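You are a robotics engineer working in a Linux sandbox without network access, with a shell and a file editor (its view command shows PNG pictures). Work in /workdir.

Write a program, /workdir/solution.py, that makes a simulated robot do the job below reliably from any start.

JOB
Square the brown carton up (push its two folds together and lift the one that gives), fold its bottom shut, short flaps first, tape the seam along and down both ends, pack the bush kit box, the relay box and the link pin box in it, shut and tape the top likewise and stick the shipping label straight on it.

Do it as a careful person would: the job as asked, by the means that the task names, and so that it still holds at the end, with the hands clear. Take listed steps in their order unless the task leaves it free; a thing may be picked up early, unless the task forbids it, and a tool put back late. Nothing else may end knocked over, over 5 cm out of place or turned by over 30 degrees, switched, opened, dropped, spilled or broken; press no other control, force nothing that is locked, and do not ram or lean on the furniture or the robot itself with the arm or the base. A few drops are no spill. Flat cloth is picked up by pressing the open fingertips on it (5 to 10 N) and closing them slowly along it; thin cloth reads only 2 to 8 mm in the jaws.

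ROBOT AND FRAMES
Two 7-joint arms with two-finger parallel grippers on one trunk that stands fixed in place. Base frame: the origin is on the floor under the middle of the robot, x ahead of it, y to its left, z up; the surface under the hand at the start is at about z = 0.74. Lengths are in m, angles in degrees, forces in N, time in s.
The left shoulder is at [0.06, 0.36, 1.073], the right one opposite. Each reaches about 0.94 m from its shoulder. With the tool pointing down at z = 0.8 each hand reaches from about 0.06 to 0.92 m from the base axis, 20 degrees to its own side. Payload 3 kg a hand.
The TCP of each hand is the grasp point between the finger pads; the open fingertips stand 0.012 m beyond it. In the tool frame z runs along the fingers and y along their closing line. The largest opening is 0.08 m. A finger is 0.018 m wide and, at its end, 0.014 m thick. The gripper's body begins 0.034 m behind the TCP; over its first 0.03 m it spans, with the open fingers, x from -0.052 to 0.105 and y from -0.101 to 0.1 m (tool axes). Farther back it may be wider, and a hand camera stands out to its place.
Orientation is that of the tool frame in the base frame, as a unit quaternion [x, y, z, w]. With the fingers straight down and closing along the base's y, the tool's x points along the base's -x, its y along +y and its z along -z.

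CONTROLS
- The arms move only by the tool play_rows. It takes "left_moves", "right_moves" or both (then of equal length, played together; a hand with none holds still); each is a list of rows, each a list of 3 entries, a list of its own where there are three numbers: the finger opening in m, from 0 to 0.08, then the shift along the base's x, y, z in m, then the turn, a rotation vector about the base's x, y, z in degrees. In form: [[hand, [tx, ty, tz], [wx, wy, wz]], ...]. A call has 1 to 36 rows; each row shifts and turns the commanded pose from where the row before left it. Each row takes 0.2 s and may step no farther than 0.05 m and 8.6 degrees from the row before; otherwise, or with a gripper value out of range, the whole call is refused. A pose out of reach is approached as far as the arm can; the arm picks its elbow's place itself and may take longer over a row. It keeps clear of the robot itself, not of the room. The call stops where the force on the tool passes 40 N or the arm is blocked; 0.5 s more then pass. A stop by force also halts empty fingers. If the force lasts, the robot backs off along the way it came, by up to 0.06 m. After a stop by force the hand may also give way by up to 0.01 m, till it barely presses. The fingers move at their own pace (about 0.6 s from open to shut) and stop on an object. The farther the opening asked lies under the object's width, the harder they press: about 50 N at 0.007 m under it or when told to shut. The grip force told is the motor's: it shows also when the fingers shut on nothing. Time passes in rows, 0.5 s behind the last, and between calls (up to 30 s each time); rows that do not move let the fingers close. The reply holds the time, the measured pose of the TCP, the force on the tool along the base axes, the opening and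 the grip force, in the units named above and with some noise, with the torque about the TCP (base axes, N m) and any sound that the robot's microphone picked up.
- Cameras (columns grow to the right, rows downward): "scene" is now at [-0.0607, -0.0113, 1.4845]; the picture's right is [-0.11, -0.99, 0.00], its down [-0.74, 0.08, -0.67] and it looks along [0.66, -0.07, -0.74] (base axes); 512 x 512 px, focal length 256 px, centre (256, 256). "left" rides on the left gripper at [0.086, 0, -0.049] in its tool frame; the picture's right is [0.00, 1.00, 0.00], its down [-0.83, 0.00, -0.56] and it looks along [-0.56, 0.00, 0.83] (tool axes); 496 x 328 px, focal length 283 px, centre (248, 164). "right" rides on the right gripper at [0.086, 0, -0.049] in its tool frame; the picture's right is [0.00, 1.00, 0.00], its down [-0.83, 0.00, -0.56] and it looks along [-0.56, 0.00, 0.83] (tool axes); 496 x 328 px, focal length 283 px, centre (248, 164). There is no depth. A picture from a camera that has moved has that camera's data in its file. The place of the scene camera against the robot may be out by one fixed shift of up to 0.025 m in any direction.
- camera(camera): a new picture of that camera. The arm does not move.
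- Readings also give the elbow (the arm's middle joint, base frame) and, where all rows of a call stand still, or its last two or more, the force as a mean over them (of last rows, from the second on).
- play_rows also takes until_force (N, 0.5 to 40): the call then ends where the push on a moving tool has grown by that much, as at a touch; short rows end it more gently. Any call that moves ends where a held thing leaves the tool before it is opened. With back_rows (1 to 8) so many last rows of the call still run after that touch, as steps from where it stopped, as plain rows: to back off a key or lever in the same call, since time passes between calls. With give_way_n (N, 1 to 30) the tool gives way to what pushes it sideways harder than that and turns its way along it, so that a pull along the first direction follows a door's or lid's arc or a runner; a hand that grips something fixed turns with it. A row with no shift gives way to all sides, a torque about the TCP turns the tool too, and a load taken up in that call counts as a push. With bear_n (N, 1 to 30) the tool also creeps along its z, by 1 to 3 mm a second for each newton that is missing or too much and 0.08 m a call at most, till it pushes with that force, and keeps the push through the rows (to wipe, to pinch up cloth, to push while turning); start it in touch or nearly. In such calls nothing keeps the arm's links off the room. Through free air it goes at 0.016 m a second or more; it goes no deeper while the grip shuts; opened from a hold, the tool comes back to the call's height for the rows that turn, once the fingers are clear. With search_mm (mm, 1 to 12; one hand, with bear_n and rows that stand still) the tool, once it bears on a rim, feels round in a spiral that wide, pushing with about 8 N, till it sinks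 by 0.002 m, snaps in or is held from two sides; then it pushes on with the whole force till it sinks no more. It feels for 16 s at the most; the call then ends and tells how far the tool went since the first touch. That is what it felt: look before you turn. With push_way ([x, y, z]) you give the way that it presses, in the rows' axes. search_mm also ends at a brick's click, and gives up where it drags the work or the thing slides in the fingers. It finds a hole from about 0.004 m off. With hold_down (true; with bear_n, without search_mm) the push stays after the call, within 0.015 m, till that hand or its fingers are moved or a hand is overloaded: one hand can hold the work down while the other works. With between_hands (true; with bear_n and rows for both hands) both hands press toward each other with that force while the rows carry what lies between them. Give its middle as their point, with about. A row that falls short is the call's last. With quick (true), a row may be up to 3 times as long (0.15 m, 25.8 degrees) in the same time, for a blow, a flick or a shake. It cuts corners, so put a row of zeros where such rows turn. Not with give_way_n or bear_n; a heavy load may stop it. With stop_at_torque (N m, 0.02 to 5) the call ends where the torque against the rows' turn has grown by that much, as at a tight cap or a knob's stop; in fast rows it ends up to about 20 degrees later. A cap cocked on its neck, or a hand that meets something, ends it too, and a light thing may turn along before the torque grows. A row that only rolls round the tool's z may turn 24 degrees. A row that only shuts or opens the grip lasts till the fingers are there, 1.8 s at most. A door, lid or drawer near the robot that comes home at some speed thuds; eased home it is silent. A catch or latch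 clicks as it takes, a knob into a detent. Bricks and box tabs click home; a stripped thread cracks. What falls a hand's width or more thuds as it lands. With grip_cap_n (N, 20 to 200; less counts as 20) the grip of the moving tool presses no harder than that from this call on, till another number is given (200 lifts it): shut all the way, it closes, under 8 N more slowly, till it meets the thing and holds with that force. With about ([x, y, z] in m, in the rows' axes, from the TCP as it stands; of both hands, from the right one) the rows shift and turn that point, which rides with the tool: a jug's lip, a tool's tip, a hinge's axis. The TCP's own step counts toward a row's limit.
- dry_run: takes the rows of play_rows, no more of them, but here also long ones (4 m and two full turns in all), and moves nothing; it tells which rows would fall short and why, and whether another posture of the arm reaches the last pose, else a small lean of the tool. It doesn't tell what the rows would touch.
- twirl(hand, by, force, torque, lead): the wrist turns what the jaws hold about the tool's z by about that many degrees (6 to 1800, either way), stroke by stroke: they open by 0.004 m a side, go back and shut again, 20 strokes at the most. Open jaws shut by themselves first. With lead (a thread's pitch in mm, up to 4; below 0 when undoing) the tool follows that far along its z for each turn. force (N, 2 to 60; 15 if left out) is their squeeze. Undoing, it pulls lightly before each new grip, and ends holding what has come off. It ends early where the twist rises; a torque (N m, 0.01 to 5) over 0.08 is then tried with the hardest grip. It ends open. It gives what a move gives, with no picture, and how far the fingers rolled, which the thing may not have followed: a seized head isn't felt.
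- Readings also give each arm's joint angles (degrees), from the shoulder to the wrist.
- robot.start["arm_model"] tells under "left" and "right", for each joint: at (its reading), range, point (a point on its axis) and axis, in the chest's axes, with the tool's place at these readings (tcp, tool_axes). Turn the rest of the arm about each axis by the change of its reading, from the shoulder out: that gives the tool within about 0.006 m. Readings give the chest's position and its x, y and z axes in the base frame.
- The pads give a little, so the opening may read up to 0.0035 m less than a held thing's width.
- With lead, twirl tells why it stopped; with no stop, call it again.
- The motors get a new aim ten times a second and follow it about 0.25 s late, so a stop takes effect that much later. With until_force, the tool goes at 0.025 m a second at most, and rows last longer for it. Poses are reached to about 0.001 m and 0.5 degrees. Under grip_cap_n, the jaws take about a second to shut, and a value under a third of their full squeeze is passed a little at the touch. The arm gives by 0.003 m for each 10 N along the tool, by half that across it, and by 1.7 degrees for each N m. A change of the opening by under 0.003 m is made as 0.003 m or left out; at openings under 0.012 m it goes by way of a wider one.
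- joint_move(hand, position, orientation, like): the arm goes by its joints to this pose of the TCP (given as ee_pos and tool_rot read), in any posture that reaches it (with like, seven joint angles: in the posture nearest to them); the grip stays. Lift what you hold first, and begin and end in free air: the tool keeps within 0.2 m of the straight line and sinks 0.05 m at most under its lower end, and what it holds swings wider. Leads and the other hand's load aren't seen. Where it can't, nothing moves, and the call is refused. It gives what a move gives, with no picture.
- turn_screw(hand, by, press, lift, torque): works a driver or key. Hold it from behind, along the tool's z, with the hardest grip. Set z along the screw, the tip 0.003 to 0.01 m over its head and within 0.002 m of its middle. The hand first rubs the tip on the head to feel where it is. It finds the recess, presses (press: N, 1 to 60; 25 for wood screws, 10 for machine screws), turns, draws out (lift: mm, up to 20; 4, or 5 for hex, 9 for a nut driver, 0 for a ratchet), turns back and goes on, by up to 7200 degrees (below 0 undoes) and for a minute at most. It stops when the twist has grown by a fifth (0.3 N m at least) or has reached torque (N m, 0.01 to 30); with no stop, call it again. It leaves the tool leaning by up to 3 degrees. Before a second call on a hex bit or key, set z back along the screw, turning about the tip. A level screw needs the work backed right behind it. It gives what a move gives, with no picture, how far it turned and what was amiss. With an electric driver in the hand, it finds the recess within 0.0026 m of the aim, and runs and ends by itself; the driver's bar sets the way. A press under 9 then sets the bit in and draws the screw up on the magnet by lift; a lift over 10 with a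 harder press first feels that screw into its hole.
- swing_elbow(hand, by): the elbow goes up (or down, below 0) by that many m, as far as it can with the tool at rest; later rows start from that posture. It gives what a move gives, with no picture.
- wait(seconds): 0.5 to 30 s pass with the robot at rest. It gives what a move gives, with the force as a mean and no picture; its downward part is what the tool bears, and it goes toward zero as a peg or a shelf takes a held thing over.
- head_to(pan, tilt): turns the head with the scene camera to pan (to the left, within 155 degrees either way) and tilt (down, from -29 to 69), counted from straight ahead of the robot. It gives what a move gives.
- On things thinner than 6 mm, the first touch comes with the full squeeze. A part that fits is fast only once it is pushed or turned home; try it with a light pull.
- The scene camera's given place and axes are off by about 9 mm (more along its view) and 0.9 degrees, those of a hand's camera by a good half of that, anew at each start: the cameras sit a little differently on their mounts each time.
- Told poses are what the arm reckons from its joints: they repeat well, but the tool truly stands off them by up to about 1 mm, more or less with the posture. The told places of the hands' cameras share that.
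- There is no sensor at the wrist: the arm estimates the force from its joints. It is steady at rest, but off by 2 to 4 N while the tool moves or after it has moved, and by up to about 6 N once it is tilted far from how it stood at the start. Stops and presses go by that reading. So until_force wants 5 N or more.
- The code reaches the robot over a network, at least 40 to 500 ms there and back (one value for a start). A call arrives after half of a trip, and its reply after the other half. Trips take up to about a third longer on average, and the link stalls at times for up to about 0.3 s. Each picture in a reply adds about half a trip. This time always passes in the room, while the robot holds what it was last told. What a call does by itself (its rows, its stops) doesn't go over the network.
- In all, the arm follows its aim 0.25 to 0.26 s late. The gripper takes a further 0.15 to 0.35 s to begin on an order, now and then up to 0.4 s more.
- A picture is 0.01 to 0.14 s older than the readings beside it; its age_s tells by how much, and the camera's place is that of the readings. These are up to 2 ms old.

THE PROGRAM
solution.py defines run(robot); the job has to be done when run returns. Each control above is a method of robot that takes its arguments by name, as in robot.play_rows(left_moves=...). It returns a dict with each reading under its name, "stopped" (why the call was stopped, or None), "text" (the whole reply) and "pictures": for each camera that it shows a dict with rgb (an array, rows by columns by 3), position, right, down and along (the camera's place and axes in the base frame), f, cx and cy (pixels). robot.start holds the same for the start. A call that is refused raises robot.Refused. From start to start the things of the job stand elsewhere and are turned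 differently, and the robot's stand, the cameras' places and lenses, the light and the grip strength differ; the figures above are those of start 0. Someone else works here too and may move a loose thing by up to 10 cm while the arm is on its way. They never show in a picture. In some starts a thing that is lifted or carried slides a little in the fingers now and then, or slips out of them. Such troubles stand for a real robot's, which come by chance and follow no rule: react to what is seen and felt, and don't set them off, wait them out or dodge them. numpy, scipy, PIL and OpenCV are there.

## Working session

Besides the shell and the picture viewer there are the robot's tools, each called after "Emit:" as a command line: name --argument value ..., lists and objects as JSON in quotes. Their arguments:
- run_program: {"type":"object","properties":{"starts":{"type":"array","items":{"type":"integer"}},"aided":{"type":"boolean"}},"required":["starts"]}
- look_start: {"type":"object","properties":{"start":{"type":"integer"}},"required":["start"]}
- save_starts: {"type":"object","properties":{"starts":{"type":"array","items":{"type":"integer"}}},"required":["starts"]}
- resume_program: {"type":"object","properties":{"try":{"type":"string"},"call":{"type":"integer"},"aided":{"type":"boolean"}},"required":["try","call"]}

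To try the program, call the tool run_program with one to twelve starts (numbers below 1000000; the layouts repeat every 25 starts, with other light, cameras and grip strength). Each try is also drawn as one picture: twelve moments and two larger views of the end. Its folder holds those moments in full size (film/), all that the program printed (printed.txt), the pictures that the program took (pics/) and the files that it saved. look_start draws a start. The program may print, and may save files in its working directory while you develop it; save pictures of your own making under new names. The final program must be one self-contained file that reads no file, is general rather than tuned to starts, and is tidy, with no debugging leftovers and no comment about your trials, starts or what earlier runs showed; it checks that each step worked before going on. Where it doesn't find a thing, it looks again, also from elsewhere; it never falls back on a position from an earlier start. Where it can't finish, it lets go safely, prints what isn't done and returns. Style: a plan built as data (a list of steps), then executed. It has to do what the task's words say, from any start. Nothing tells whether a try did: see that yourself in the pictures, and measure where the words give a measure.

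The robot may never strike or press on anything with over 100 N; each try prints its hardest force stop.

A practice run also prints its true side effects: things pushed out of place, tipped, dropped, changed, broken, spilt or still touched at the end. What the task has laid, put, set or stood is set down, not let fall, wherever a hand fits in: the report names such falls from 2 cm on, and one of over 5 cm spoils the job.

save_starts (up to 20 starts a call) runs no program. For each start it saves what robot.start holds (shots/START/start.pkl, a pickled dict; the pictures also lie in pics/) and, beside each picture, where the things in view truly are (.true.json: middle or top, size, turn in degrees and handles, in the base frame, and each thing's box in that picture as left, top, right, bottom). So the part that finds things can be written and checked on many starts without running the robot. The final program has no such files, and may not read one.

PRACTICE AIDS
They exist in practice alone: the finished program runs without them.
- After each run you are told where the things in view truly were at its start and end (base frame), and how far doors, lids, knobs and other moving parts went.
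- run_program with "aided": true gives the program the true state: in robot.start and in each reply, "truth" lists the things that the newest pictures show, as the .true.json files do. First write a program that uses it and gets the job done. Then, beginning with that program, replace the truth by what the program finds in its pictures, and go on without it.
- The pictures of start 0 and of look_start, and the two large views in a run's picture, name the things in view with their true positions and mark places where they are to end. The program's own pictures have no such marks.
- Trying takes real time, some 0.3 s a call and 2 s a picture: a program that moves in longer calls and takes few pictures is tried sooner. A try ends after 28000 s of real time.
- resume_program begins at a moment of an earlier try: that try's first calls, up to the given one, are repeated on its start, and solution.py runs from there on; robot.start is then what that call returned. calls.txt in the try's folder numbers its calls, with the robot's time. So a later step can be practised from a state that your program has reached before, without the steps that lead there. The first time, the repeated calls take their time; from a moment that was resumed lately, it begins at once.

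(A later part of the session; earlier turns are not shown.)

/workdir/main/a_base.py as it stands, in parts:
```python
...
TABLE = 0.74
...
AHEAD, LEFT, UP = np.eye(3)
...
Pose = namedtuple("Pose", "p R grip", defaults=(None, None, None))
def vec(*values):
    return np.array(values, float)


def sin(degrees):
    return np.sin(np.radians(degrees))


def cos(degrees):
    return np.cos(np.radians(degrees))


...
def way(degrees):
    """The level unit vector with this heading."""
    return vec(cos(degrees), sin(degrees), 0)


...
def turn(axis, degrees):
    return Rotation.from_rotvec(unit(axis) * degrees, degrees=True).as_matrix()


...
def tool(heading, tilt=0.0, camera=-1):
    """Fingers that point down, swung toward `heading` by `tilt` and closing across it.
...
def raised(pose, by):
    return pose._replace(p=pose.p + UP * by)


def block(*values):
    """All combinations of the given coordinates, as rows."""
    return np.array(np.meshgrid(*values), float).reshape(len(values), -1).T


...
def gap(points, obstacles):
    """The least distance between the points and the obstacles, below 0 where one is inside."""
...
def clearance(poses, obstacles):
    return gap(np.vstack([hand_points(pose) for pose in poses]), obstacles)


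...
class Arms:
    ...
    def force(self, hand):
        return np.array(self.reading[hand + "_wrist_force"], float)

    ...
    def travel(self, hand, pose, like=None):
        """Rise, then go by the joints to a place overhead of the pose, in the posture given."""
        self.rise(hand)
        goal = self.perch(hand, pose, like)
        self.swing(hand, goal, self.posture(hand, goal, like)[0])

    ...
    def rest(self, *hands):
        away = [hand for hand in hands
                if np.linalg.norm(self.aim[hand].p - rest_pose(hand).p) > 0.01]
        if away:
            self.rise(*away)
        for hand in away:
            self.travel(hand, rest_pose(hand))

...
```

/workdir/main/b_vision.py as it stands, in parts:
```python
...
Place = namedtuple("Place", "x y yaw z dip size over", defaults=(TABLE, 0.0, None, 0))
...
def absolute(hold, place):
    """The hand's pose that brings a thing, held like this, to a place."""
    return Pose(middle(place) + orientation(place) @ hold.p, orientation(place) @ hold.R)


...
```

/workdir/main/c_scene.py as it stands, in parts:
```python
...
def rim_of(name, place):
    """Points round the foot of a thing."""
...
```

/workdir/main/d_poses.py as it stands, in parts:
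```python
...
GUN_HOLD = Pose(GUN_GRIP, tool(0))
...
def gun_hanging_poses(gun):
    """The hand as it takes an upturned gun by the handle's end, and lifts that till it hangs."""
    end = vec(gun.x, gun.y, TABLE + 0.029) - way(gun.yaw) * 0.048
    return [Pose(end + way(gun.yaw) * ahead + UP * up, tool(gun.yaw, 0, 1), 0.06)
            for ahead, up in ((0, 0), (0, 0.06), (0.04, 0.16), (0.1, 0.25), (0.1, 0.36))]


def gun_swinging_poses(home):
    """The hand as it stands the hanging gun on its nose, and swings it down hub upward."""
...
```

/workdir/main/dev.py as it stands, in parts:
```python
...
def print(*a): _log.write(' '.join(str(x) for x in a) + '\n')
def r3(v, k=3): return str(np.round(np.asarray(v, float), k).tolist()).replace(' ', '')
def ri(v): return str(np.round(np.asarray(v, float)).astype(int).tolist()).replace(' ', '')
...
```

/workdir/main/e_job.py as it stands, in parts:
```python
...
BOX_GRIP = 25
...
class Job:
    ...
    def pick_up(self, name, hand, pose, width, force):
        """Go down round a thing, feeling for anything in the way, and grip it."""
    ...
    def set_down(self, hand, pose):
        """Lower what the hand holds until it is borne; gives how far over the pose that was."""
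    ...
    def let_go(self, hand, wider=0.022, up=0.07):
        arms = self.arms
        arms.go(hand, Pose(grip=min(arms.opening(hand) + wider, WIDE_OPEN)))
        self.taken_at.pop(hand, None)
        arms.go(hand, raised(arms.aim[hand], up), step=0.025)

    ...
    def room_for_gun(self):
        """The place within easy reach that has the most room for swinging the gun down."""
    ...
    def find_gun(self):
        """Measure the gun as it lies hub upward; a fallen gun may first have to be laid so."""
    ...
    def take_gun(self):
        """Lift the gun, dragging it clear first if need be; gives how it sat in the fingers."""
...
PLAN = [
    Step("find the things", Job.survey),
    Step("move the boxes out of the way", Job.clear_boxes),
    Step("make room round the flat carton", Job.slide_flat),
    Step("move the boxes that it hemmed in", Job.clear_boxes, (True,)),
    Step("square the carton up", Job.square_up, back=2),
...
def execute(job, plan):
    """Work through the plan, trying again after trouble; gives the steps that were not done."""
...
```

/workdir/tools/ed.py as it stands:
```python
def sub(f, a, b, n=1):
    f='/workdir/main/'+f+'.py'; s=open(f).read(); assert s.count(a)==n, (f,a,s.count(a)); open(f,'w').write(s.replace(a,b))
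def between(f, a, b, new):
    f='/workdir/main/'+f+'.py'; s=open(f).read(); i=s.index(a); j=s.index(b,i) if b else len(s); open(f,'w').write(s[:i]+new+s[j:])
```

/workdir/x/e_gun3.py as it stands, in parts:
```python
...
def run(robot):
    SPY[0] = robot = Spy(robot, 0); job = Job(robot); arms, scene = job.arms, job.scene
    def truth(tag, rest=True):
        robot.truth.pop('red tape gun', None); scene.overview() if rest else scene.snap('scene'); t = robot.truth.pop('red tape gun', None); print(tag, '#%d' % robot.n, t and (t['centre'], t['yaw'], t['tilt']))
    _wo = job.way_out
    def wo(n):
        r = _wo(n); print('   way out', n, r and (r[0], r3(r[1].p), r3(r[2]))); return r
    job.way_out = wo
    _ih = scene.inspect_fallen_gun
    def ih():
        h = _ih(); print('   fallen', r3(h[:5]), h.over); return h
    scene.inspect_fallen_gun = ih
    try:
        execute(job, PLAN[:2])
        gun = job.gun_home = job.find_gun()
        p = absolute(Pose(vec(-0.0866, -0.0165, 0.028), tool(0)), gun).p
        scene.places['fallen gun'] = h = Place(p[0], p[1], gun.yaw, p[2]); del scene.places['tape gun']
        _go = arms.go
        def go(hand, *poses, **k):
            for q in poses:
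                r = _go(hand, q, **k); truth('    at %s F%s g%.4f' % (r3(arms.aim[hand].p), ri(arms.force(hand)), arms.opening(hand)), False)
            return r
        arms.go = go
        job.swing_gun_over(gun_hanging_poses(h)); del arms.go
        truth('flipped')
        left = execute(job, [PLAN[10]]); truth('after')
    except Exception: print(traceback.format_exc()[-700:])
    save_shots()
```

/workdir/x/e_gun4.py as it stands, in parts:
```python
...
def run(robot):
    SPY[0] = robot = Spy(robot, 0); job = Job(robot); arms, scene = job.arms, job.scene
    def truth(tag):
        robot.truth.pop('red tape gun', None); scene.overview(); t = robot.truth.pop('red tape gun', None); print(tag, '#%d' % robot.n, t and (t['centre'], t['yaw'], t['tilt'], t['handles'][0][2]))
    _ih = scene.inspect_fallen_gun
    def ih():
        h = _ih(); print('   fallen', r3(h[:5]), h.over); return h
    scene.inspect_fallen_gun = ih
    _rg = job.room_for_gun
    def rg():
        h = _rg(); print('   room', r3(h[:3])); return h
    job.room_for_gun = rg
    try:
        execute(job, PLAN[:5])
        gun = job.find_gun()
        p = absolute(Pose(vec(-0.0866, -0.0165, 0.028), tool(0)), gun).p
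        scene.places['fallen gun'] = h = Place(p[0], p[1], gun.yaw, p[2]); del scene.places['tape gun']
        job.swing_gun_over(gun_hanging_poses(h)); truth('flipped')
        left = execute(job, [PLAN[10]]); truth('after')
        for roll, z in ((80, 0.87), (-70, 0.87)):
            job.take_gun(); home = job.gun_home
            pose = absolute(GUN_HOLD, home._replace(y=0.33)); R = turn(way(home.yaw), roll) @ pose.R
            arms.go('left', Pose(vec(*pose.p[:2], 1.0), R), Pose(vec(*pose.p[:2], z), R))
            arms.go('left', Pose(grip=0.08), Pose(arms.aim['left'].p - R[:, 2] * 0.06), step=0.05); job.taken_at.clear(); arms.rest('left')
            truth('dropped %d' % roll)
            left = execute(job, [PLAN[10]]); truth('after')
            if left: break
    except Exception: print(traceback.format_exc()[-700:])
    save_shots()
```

```bash
cd /workdir && for s in 4 1; do echo == $s; grep -v '^   fit\|^   held' runs/113_start$s/log.txt | cut -c1-190 | tail -22; done; ls runs/113_start1/pics | tail -32 | tr '\n' ' '; ls runs/113_start4/pics | tail -8 | tr '\n' ' '
```

```text
== 4
   down 1 mm [0,0,1]
   down 0 mm [0,0,1]
   down 3 mm [1,1,1]
   room [0.72,0.38,0.0]
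   down -4 mm [1,1,2]
flipped #137 ([0.718, 0.35, 0.767], 0.0, 175, 0.761)
   fallen [0.625,0.382,-1.845,0.766,-2.811] 180
   room [0.72,0.38,0.0]
   down -5 mm [-1,1,1]
   down 0 mm [0,2,-2]
after #200 None
   #210 STOP stopped in row 14 (left hand): the arm was blocked (hand on something outside); the comman [-3,2,-3] [-1,-1,2]
ot SPY[0] or not SPY[0].trace or 'go' in vars(self) or STEP[0].startswith('tape') or 'until_force' in kw or 'bear_n' in kw: return _move(self, paths, *a, **kw)
                                                                                                                                           ~~~~~^^^^^^^^^^^^^^^^^^^^^^^
  File "solution.py", line 272, in move
    require(touched and "until_force" in options, stopped)
    ~~~~~~~^^^^^^^^^^^^^^^^^^^^^^^^^^^^^^^^^^^^^^^^^^^^^^^
  File "solution.py", line 22, in require
    raise Trouble(complaint)
<run_path>.Trouble: stopped in row 14 (left hand): the arm was blocked (hand on something outside); the commanded pose is now the measured one

== 1
   #193 FAR left  row 23 (row 23: joint 2, 7 at its end (1 is at the shoulder) [-117,-99,62,116,83,117,118]
   #194 FAR left  row 2 (row 2: joint 2, 7 at its end (1 is at the shoulder);  [-115,-99,64,118,84,115,118]
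Could not get clear: the left arm does not reach
   #198 heard thud
Could not put the tape gun back: the fallen gun is not to be seen
after #246 None
 "solution.py", line 1845, in take_gun
    gun = self.find_gun()
  File "solution.py", line 1831, in find_gun
    gun = self.scene.inspect_fallen_gun()
  File "solution.py", line 2336, in ih
    h = _ih(); print('   fallen', r3(h[:5]), h.over); return h
  File "solution.py", line 994, in inspect_fallen_gun
    thing, gun = THINGS[name], self.search(name)
                               ~~~~~~~~~~~^^^^^^
  File "solution.py", line 954, in search
    require(place is not None, f"the {name} is not to be seen")
    ~~~~~~~^^^^^^^^^^^^^^^^^^^^^^^^^^^^^^^^^^^^^^^^^^^^^^^^^^^^
  File "solution.py", line 22, in require
    raise Trouble(complaint)
<run_path>.Trouble: the fallen gun is not to be seen

278_right.json 278_right.png 282_scene.json 282_scene.png 283_scene.json 283_scene.png 285_left.json 285_left.png 287_left.json 287_left.png 289_left.json 289_left.png 292_right.json 292_right.png 294_right.json 294_right.png 296_right.json 296_right.png 298_scene.json 298_scene.png 300_left.json 300_left.png 302_left.json 302_left.png 304_left.json 304_left.png 307_right.json 307_right.png 309_right.json 309_right.png 311_right.json 311_right.png 234_left.json 234_left.png 237_scene.json 237_scene.png 240_left.json 240_left.png 244_left.json 244_left.png 
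```

```bash
cd /workdir && grep -v '^   fit\|^   held' runs/113_start1/log.txt | cut -c1-220 | head -34; sed -n '120,200p' runs/113_start1/calls.txt | awk '{printf "%s:%s ",$1,substr($4,1,4)}'; ls runs/113_start1/pics | grep png | tr '\n' ' ' | cut -c300-900
```

```text
   down -0 mm [1,-1,2]
   down 0 mm [-1,0,-2]
   down -1 mm [2,-1,0]
   room [0.72,0.41,0.0]
   down -5 mm [0,0,2]
flipped #130 ([0.721, 0.378, 0.767], -1.0, 176, 0.76)
   fallen [0.631,0.399,-0.973,0.76,-3.194] 180
   room [0.72,0.41,0.0]
   #190 STOP stopped in row 27 (left hand): the force on the tool passed its limit at 40 N (the reading [2,0,-2] [-1,1,0]
Could not put the tape gun back: stopped in row 27 (left hand): the force on the tool passed its limit at 40 N (the readings are from after the stop); the commanded pose is now the measured one
   #193 FAR left  row 23 (row 23: joint 2, 7 at its end (1 is at the shoulder) [-117,-99,62,116,83,117,118]
   #194 FAR left  row 2 (row 2: joint 2, 7 at its end (1 is at the shoulder);  [-115,-99,64,118,84,115,118]
Could not get clear: the left arm does not reach
   #198 heard thud
Could not put the tape gun back: the fallen gun is not to be seen
after #246 None
 "solution.py", line 1845, in take_gun
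    gun = self.find_gun()
  File "solution.py", line 1831, in find_gun
    gun = self.scene.inspect_fallen_gun()
  File "solution.py", line 2336, in ih
    h = _ih(); print('   fallen', r3(h[:5]), h.over); return h
  File "solution.py", line 994, in inspect_fallen_gun
    thing, gun = THINGS[name], self.search(name)
                               ~~~~~~~~~~~^^^^^^
  File "solution.py", line 954, in search
    require(place is not None, f"the {name} is not to be seen")
    ~~~~~~~^^^^^^^^^^^^^^^^^^^^^^^^^^^^^^^^^^^^^^^^^^^^^^^^^^^^
  File "solution.py", line 22, in require
    raise Trouble(complaint)
<run_path>.Trouble: the fallen gun is not to be seen

120:play 121:join 122:play 123:play 124:play 125:play 126:play 127:play 128:join 129:join 130:came 131:came 132:join 133:play 134:came 135:join 136:play 137:came 138:play 139:join 140:came 141:join 142:came 143:join 144:play 145:came 146:play 147:join 148:came 149:join 150:came 151:join 152:play 153:came 154:play 155:join 156:came 157:join 158:came 159:join 160:play 161:came 162:play 163:join 164:came 165:join 166:came 167:join 168:play 169:came 170:play 171:join 172:came 173:play 174:came 175:play 176:join 177:play 178:came 179:play 180:join 181:play 182:came 183:play 184:join 185:play 186:play 187:play 188:play 189:join 190:play 191:play 192:play 193:play 194:play 195:play 196:play 197:play 198:play 199:join 200:join 2_scene.png 163_scene.png 166_left.png 169_left.png 172_scene.png 174_left.png 177_left.png 180_scene.png 182_left.png 185_left.png 188_scene.png 190_left.png 193_left.png 196_scene.png 198_left.png 201_left.png 204_scene.png 206_left.png 210_left.png 214_left.png 237_left.png 240_right.png 243_scene.png 245_left.png 247_left.png 249_left.png 252_right.png 254_right.png 256_right.png 258_scene.png 260_left.png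 262_left.png 264_left.png 267_right.png 269_right.png 271_right.png 275_left.png 278_right.png 282_scene.png 283_scene.png 285_left.png 287_left.png 289_left.png 292_right.png 294_right.p
```

```bash
cd /workdir && grep -v '^   fit\|^   held' runs/108_start10/log.txt | cut -c1-150 | head -30; tools/P 113_start1:206left,210left,214left,237left,196scene,243scene
```

```text
Could not move the boxes out of the way: the relay box is not in the fingers
   down -0 mm [0,-2,-1]
   #75 STOP stopped in row 19 (right hand): the held thing left the tool; the commanded pose is now th [1,-2,-1] [1,1,0]
Could not move the boxes out of the way: stopped in row 19 (right hand): the held thing left the tool; the commanded pose is now the measured one
    at [0.583,0.414,0.824] F[0,-2,0] g0.0600 #86 ([0.717, 0.443, 0.769], 4.0, 0)
    at [0.583,0.414,0.769] F[0,-1,-1] g0.0600 #88 ([0.717, 0.443, 0.769], 4.0, 0)
    at [0.583,0.414,0.769] F[0,-2,-1] g0.0220 #90 ([0.717, 0.443, 0.769], 5.0, 0)
    at [0.583,0.414,0.829] F[0,-3,-4] g0.0220 #92 ([0.713, 0.443, 0.799], 5.0, 12)
    at [0.623,0.418,0.929] F[0,-2,-4] g0.0220 #94 ([0.732, 0.445, 0.849], 5.0, 36)
    at [0.683,0.423,1.019] F[0,-1,-6] g0.0220 #96 ([0.735, 0.444, 0.888], 5.0, 67)
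    at [0.683,0.423,1.129] F[-1,-3,-5] g0.0220 #98 ([0.733, 0.444, 0.997], 5.0, 68)
    at [0.817,0.435,1.081] F[0,-2,-5] g0.0220 #101 ([0.873, 0.423, 0.948], 5.0, 112)
    at [0.769,0.43,1.018] F[1,-3,1] g0.0220 #103 ([0.826, 0.419, 0.888], 6.0, 112)
    at [0.704,0.425,0.988] F[1,-2,-1] g0.0220 #105 ([0.791, 0.417, 0.874], 6.0, 127)
    at [0.649,0.42,0.943] F[1,-2,0] g0.0220 #107 ([0.763, 0.414, 0.852], 5.0, 141)
    at [0.609,0.417,0.885] F[0,-2,-1] g0.0220 #109 ([0.743, 0.411, 0.824], 5.0, 156)
    at [0.585,0.415,0.81] F[0,-2,-3] g0.0220 #111 ([0.733, 0.41, 0.786], 5.0, 172)
    at [0.583,0.414,0.764] F[1,-1,-1] g0.0220 #113 ([0.732, 0.41, 0.768], 5.0, 177)
   down -6 mm [1,-1,-1]
    at [0.583,0.414,0.764] F[1,-1,-1] g0.0519 #115 ([0.731, 0.412, 0.767], 5.0, 175)
    at [0.583,0.414,0.834] F[0,-1,-2] g0.0519 #117 ([0.731, 0.414, 0.767], 5.0, 174)
flipped #120 ([0.731, 0.415, 0.767], 5.0, 175)
   fallen [0.629,0.457,1.412,0.764,-2.874] 180
   down -4 mm [1,-1,0]
after #201 ([0.73, 0.444, 0.769], 5.0, 0)
```

View /workdir/view/a.png

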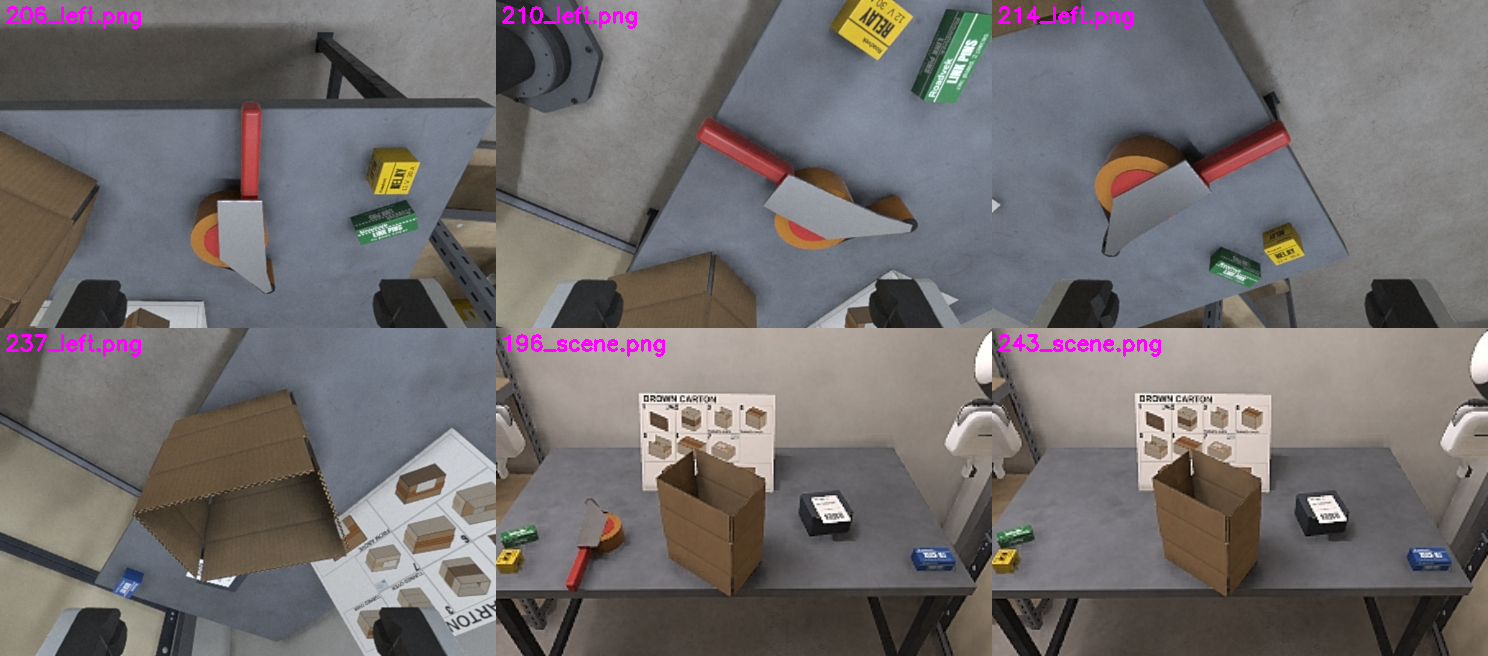

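```bash
cd /workdir && python - <<'EOF'
exec(open('tools/ed.py').read())
between('d_poses','def gun_swinging_poses','def taping_pose','''def gun_swinging_poses(gun, length=0.285):
    """The hand as it swings a gun that stands on its nose down to a place, hub upward."""
    nose = absolute(Pose(vec(0.138, -0.0165, 0), tool(0)), gun).p
    return [Pose(nose + UP * length * sin(angle) + (UP * 0.03 - way(gun.yaw) * length) * cos(angle),
                 tool(gun.yaw, tilt))
            for angle, tilt in ((90, 45), (75, 45), (60, 42), (45, 33), (25, 15), (8, 0), (0, 0))]


''')
between('e_job','    def room_for_gun','    def find_gun','''    def room_for_gun(self):
        """The place within easy reach that has the most room for swinging the gun down."""
        obstacles = self.scene.obstacles("fallen gun")

        def room(place):
            poses = [pose._replace(grip=0.06) for pose in gun_swinging_poses(place)]
            return min(clearance(poses, obstacles), gap(rim_of("tape gun", place), obstacles))

        return max((Place(0.69, y, yaw) for y, yaw in block(np.linspace(0.26, 0.47, 8), (0, 20))),
                   key=room)

    def swing_gun_over(self, poses):
        """Let an upturned gun hang from a light grip, and lay it down the other way up."""
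        arms, place = self.arms, self.room_for_gun()
        standing = gun_swinging_poses(place, 0.24)[0]
        self.pick_up("fallen gun", "left", poses[0], 0.021, BOX_GRIP)
        arms.go("left", *(pose._replace(grip=None) for pose in poses[1:]), step=0.015)
        arms.travel("left", Pose(standing.p + UP * 0.14, tool(place.yaw)))
        self.taken_at["left"] = standing
        arms.go("left", raised(standing, 0.09), step=0.012, spin=5)
        arms.go("left", standing, step=0.01, until_force=8)
        *swinging, last = gun_swinging_poses(place, arms.aim["left"].p[2] - TABLE)
        arms.go("left", *swinging[1:], step=0.012, spin=5)
        self.set_down("left", last)
        self.let_go("left", 0.03)

''')
EOF
python - <<'EOF'
s=open('/workdir/x/e_gun4.py').read()
i=s.index("        execute(job, PLAN[:5])"); j=s.index("    except Exception")
s=s[:i]+'''        execute(job, PLAN[:2])
        _go = arms.go
        def go(hand, *poses, **k):
            r = _go(hand, *poses, **k)
            if k.get('until_force') == 8: print('   nose', r, r3(arms.aim[hand].p), ri(arms.force(hand)))
            return r
        arms.go = go
        for k in range(2):
            gun = job.find_gun()
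            p = absolute(Pose(vec(-0.0866, -0.0165, 0.028), tool(0)), gun).p
            scene.places['fallen gun'] = h = Place(p[0], p[1], gun.yaw, p[2]); del scene.places['tape gun']
            job.swing_gun_over(gun_hanging_poses(h)); truth('flipped')
            left = execute(job, [PLAN[10]]); truth('after')
        for roll, z in ((80, 0.87), (-70, 0.87)):
            job.take_gun(); home = job.gun_home
            pose = absolute(GUN_HOLD, home._replace(y=0.33)); R = turn(way(home.yaw), roll) @ pose.R
            arms.go('left', Pose(vec(*pose.p[:2], 1.0), R), Pose(vec(*pose.p[:2], z), R))
            arms.go('left', Pose(grip=0.08), Pose(arms.aim['left'].p - R[:, 2] * 0.06), step=0.05); job.taken_at.clear(); arms.rest('left')
            truth('dropped %d' % roll)
            left = execute(job, [PLAN[10]]); truth('after')
            if left: break
'''+s[j:].replace('[-700:]','[-300:]')
open('/workdir/x/e_gun4.py','w').write(s)
EOF
tools/B extra=x/e_gun4.py
```

```text
(no output)
```

Emit:
run_program --starts '[1,10]' --aided true

```text
start 1: the program ran to its end; ended at 186 s after 90 calls; force stops 0; side effects: none; picture: runs/114_start1/film.png
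truly, at the start (base frame, m): brown carton middle [0.707, 0.104, 0.742], turned -92.0 degrees; bush kit box middle [0.68, -0.255, 0.758], turned -146.0 degrees; brown carton inside top [0.662, 0.106, 0.818], turned -92.0 degrees; relay box middle [0.68, 0.294, 0.758], turned -75.0 degrees; link pin box middle [0.918, 0.277, 0.755], turned 4.0 degrees; shipping label middle [0.803, -0.258, 0.815], turned -80.0 degrees; brown carton right bottom flap middle [0.614, -0.077, 0.744], turned to -0.0 degrees (shut 90.0, open 0.0); brown carton back bottom flap middle [0.612, -0.042, 0.751], turned to 0.0 degrees (shut 90.0, open 0.0); brown carton right wall middle [0.699, -0.081, 0.744], turned to 2.0 degrees (shut 90.0, open 0.0); brown carton left bottom flap middle [0.623, 0.143, 0.748], turned to 0.0 degrees (shut 90.0, open 0.0); brown carton back wall middle [0.7, -0.046, 0.751], turned to 178.0 degrees (shut 90.0, open 0.0); brown carton front bottom flap middle [0.618, 0.108, 0.742], turned to 0.0 degrees (shut 90.0, open 0.0); label feeder middle [0.829, -0.254, 0.777], turned -80.0 degrees; brown carton left wall middle [0.708, 0.139, 0.748], turned to 2.0 degrees (shut 90.0, open 0.0); brown carton right top flap middle [0.784, -0.084, 0.744], turned to -0.0 degrees (shut 90.0, open 0.0); brown carton back top flap middle [0.789, -0.049, 0.751], turned to 0.0 degrees (shut 90.0, open 0.0)
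truly, at the end (base frame, m): brown carton middle [0.707, 0.104, 0.742], turned -92.0 degrees; bush kit box middle [0.66, -0.509, 0.758], turned -90.0 degrees; brown carton inside top [0.662, 0.106, 0.818], turned -92.0 degrees; relay box middle [0.66, 0.584, 0.758], turned -180.0 degrees; link pin box middle [0.76, 0.602, 0.755], turned 115.0 degrees; shipping label middle [0.803, -0.258, 0.815], turned -80.0 degrees; red tape gun middle [0.827, 0.41, 0.769], turned -5.0 degrees; brown carton left wall middle [0.708, 0.139, 0.748], turned to 2.0 degrees (shut 90.0, open 0.0); brown carton left top flap middle [0.793, 0.136, 0.748], turned to 0.0 degrees (shut 90.0, open 0.0); brown carton left bottom flap middle [0.623, 0.143, 0.748], turned to 0.0 degrees (shut 90.0, open 0.0); brown carton front top flap middle [0.795, 0.101, 0.742], turned to 0.0 degrees (shut 90.0, open 0.0); brown carton front bottom flap middle [0.618, 0.108, 0.742], turned to 0.0 degrees (shut 90.0, open 0.0)
truly, parts that move: brown carton right bottom flap turns from 90 (shut) to 0 (open) degrees: -0 at the start, -0 to -0 on the way, -0 at the end; brown carton back bottom flap turns from 90 (shut) to 0 (open) degrees: 0 at the start, 0 to 0 on the way, 0 at the end; brown carton right wall turns from 90 (shut) to 0 (open) degrees: 2 at the start, 2 to 2 on the way, 2 at the end; brown carton left bottom flap turns from 90 (shut) to 0 (open) degrees: 0 at the start, 0 to 0 on the way, 0 at the end; brown carton back wall turns from 90 (shut) to 0 (open) degrees: 178 at the start, 178 to 178 on the way, 178 at the end; brown carton front bottom flap turns from 90 (shut) to 0 (open) degrees: 0 at the start, 0 to 0 on the way, 0 at the end; brown carton left wall turns from 90 (shut) to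 0 (open) degrees: 2 at the start, 2 to 2 on the way, 2 at the end; brown carton right top flap turns from 90 (shut) to 0 (open) degrees: -0 at the start, -0 to -0 on the way, -0 at the end

start 10: the program ran to its end; ended at 1126 s after 548 calls; force stops 0; side effects: none; picture: runs/114_start10/film.png
truly, at the start (base frame, m): bush kit box middle [0.65, -0.236, 0.758], turned -101.0 degrees; brown carton inside top [0.669, 0.137, 0.818], turned -101.0 degrees; relay box middle [0.551, 0.264, 0.758], turned -89.0 degrees; link pin box middle [0.85, 0.27, 0.755], turned -7.0 degrees; shipping label middle [0.884, -0.195, 0.815], turned -68.0 degrees; brown carton left bottom flap middle [0.636, 0.178, 0.748], turned to 0.0 degrees (shut 90.0, open 0.0); brown carton front bottom flap middle [0.625, 0.145, 0.742], turned to 0.0 degrees (shut 90.0, open 0.0); brown carton left wall middle [0.719, 0.163, 0.748], turned to 2.0 degrees (shut 90.0, open 0.0); brown carton right wall middle [0.679, -0.054, 0.744], turned to 2.0 degrees (shut 90.0, open 0.0); brown carton right top flap middle [0.763, -0.069, 0.744], turned to -0.0 degrees (shut 90.0, open 0.0); brown carton back bottom flap middle [0.598, -0.003, 0.751], turned to 0.0 degrees (shut 90.0, open 0.0); brown carton back wall middle [0.685, -0.019, 0.751], turned to 178.0 degrees (shut 90.0, open 0.0); brown carton back top flap middle [0.773, -0.035, 0.751], turned to 0.0 degrees (shut 90.0, open 0.0); label feeder middle [0.908, -0.185, 0.777], turned -68.0 degrees; red tape gun middle [0.717, 0.443, 0.769], turned 4.0 degrees; brown carton left top flap middle [0.803, 0.147, 0.748], turned to 0.0 degrees (shut 90.0, open 0.0)
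truly, at the end (base frame, m): brown carton middle [0.711, 0.118, 0.742], turned -103.0 degrees; bush kit box middle [0.66, -0.51, 0.758], turned -90.0 degrees; brown carton inside top [0.667, 0.128, 0.818], turned -103.0 degrees; relay box middle [0.661, 0.586, 0.758], turned -180.0 degrees; link pin box middle [0.759, 0.629, 0.755], turned -90.0 degrees; shipping label middle [0.884, -0.195, 0.815], turned -68.0 degrees; red tape gun middle [0.716, 0.443, 0.769], turned 5.0 degrees
truly, parts that move: brown carton left bottom flap turns from 90 (shut) to 0 (open) degrees: 0 at the start, 0 to 0.5 on the way, 0.4 at the end; brown carton front bottom flap turns from 90 (shut) to 0 (open) degrees: 0 at the start, -0.1 to 0 on the way, 0 at the end; brown carton left wall turns from 90 (shut) to 0 (open) degrees: 2 at the start, 2 to 2 on the way, 2 at the end; brown carton right wall turns from 90 (shut) to 0 (open) degrees: 2 at the start, 2 to 2 on the way, 2 at the end; brown carton right top flap turns from 90 (shut) to 0 (open) degrees: -0 at the start, -0 to 0.3 on the way, 0.3 at the end; brown carton back bottom flap turns from 90 (shut) to 0 (open) degrees: 0 at the start, 0 to 0 on the way, 0 at the end; brown carton back wall turns from 90 (shut) to 0 (open) degrees: 178 at the start, 178 to 178 on the way, 178 at the end; brown carton back top flap turns from 90 (shut) to 0 (open) degrees: 0 at the start, 0 to 0 on the way, 0 at the end
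```

```bash
cd /workdir && for s in 1 10; do echo == $s; grep -v '^   fit\|^   held' runs/114_start$s/log.txt | cut -c1-170 | tail -42; done
```

```text
== 1
   down 0 mm [1,1,2]
   down -0 mm [-1,-1,-1]
   down -1 mm [1,0,-1]
   room [0.69,0.41,0.0]
   #90 STOP stopped in row 8 (left hand): the held thing left the tool; the commanded pose is now the  [1,1,0] [2,0,-1]
touched and "until_force" in options, stopped)
    ~~~~~~~^^^^^^^^^^^^^^^^^^^^^^^^^^^^^^^^^^^^^^^^^^^^^^^
  File "solution.py", line 22, in require
    raise Trouble(complaint)
<run_path>.Trouble: stopped in row 8 (left hand): the held thing left the tool; the commanded pose is now the measured one

== 10
Could not move the boxes out of the way: the fingers met something
   down 1 mm [0,-2,-2]
   down -0 mm [1,1,1]
   down 0 mm [1,-2,-1]
   room [0.69,0.41,0.0]
   nose True [0.828,0.393,1.02] [0,-2,-3]
   down -6 mm [0,-1,1]
flipped #111 ([0.696, 0.379, 0.767], 0.0, 176, 0.761)
   fallen [0.599,0.429,-3.472,0.764,-2.57] 180
   room [0.69,0.41,0.0]
   nose True [0.828,0.395,1.03] [1,-2,-2]
   down -6 mm [1,-2,0]
   down 0 mm [1,-1,-4]
after #199 ([0.717, 0.443, 0.769], 5.0, 0, 0.769)
   room [0.69,0.41,0.0]
   nose True [0.828,0.394,1.02] [1,-2,-4]
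   down -5 mm [1,-2,1]
flipped #217 ([0.696, 0.379, 0.767], 0.0, 176, 0.761)
   fallen [0.599,0.428,-3.349,0.765,-2.217] 180
   room [0.69,0.41,0.0]
   nose True [0.827,0.394,1.029] [0,-2,-3]
   down -5 mm [-2,-1,2]
   #294 STOP stopped in row 4 (left hand): the held thing left the tool; the commanded pose is now the  [0,0,-2] [0,2,1]
Could not put the tape gun back: stopped in row 4 (left hand): the held thing left the tool; the commanded pose is now the measured one
   down 0 mm [1,-3,-5]
after #320 ([0.718, 0.443, 0.769], 5.0, 0, 0.769)
dropped 80 #333 ([0.672, 0.264, 0.785], 8.0, 89, 0.757)
   fallen [0.586,0.252,8.26,0.759,-6.906] 90
   down -6 mm [1,-1,-4]
   down 0 mm [1,-1,-5]
after #444 ([0.718, 0.443, 0.769], 5.0, 0, 0.769)
dropped -70 #457 ([0.647, 0.31, 0.788], 20.0, 90, 0.768)
   fallen [0.564,0.282,20.344,0.77,-23.19] -90
   down -6 mm [0,-3,-6]
   down -7 mm [0,-3,-4]
after #548 ([0.716, 0.443, 0.769], 5.0, 0, 0.769)
```

```bash
cd /workdir && ls runs | tail -4 && tools/C && awk 'length>100{print FILENAME": "FNR}' solution.py; python -m pyflakes solution.py 2>&1 | head; diff -r main_bak17 main | head -150
```

```text
113_start1
113_start4
114_start1
114_start10
2190 solution.py
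20686bc8bd7231a01dc48a27b10ffb7b  solution.py
python3.13: No module named pyflakes
diff -r main_bak17/a_base.py main/a_base.py
306a307,313
>     def perch(self, hand, pose, like=None):
>         """The place overhead of a pose, drawn toward the shoulder if the arm falls short of it."""
>         goal = self.overhead(pose)
>         homeward = unit((self.chain[hand].points[0] - goal.p) * (1, 1, 0))
>         goals = [goal._replace(p=goal.p + homeward * nearer) for nearer in np.arange(5) * 0.02]
>         return next((goal for goal in goals if self.posture(hand, goal, like)[1] > 2), goal)
> 
308c315,316
<         paths = {hand: [self.overhead(self.aim[hand])] for hand in hands}
---
>         paths = {hand: [self.perch(hand, self.aim[hand], self.reading[hand + "_joint angles"])]
>                  for hand in hands}
345,348c353
<         goal = self.overhead(pose)
<         homeward = unit((self.chain[hand].points[0] - goal.p) * (1, 1, 0))
<         goals = [goal._replace(p=goal.p + homeward * nearer) for nearer in (0, 0.02, 0.04)]
<         goal = next((goal for goal in goals if self.posture(hand, goal, like)[1] > 2), goal)
---
>         goal = self.perch(hand, pose, like)
diff -r main_bak17/d_poses.py main/d_poses.py
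155,161c155,160
< def gun_swinging_poses(home):
<     """The hand as it stands the hanging gun on its nose, and swings it down hub upward."""
<     nose = absolute(Pose(vec(0.138, -0.0165, 0), tool(0)), home).p
<     return [Pose(nose + 0.285 * turn(way(home.yaw + 90), angle) @ -way(home.yaw) + UP * up,
<                  tool(home.yaw, tilt))
<             for angle, up, tilt in ((80, 0.1, 0), (80, 0.06, 45), (70, 0.01, 45), (55, 0.015, 40),
<                                     (40, 0.02, 30), (25, 0.025, 15), (8, 0.03, 0), (0, 0.03, 0))]
---
> def gun_swinging_poses(gun, length=0.285):
>     """The hand as it swings a gun that stands on its nose down to a place, hub upward."""
>     nose = absolute(Pose(vec(0.138, -0.0165, 0), tool(0)), gun).p
>     return [Pose(nose + UP * length * sin(angle) + (UP * 0.03 - way(gun.yaw) * length) * cos(angle),
>                  tool(gun.yaw, tilt))
>             for angle, tilt in ((90, 45), (75, 45), (60, 42), (45, 33), (25, 15), (8, 0), (0, 0))]
diff -r main_bak17/e_job.py main/e_job.py
79c79
<     def put_back(self, hand):
---
>     def put_back(self, hand, **options):
85,86c85,86
<         arms.go(hand, raised(pose, 0.05))
<         self.set_down(hand, pose)
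---
>         if not arms.go(hand, raised(pose, 0.05), **options):
>             self.set_down(hand, pose)
112c112
<             self.put_back(hand)
---
>             self.put_back(hand, until_force=12)
147a148,152
>     def can_carry(self, hand, pose, margin):
>         """Whether the arm gets to a pose and to carrying height, so far from its joints' stops."""
>         return all(self.arms.posture(hand, raised(pose, up))[1] > margin
>                    for up in (0, CARRY_HEIGHT))
> 
160,161c165
<             if room > 0 and cost < least and self.untried(pose) and all(
<                     self.arms.posture(hand, raised(pose, up))[1] > 6 for up in (0, CARRY_HEIGHT)):
---
>             if room > 0 and cost < least and self.untried(pose) and self.can_carry(hand, pose, 6):
167,168c171,172
<         scene, side = self.scene, SIDE[PACKING[name].hand]
<         obstacles = scene.obstacles(name)
---
>         scene, hand = self.scene, PACKING[name].hand
>         side, obstacles = SIDE[hand], scene.obstacles(name)
180,181c184,189
<         spots = block(np.arange(0.58, 0.82, 0.02), side * np.arange(0.3, 0.69, 0.015))
<         return max((scene.places[name]._replace(x=x, y=y, yaw=yaw) for x, y in spots), key=merit)
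---
>         spots = [scene.places[name]._replace(x=x, y=y, yaw=yaw)
>                  for x, y in block(np.arange(0.58, 0.82, 0.02), side * np.arange(0.3, 0.69, 0.015))]
>         for spot in sorted(spots, key=merit, reverse=True):
>             if self.can_carry(hand, box_pose(spot, grasp), 0):
>                 return spot
>         raise Trouble(f"there is no place to put the {name}")
423a432,442
>     def room_for_gun(self):
>         """The place within easy reach that has the most room for swinging the gun down."""
>         obstacles = self.scene.obstacles("fallen gun")
> 
>         def room(place):
>             poses = [pose._replace(grip=0.06) for pose in gun_swinging_poses(place)]
>             return min(clearance(poses, obstacles), gap(rim_of("tape gun", place), obstacles))
> 
>         return max((Place(0.69, y, yaw) for y, yaw in block(np.linspace(0.26, 0.47, 8), (0, 20))),
>                    key=room)
> 
426c445,446
<         arms = self.arms
---
>         arms, place = self.arms, self.room_for_gun()
>         standing = gun_swinging_poses(place, 0.24)[0]
429,431c449,454
<         first, *swinging, last = gun_swinging_poses(self.gun_home)
<         arms.travel("left", first)
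<         arms.go("left", *swinging, step=0.012, spin=5)
---
>         arms.travel("left", Pose(standing.p + UP * 0.14, tool(place.yaw)))
>         self.taken_at["left"] = standing
>         arms.go("left", raised(standing, 0.09), step=0.012, spin=5)
>         arms.go("left", standing, step=0.01, until_force=8)
>         *swinging, last = gun_swinging_poses(place, arms.aim["left"].p[2] - TABLE)
>         arms.go("left", *swinging[1:], step=0.012, spin=5)
```

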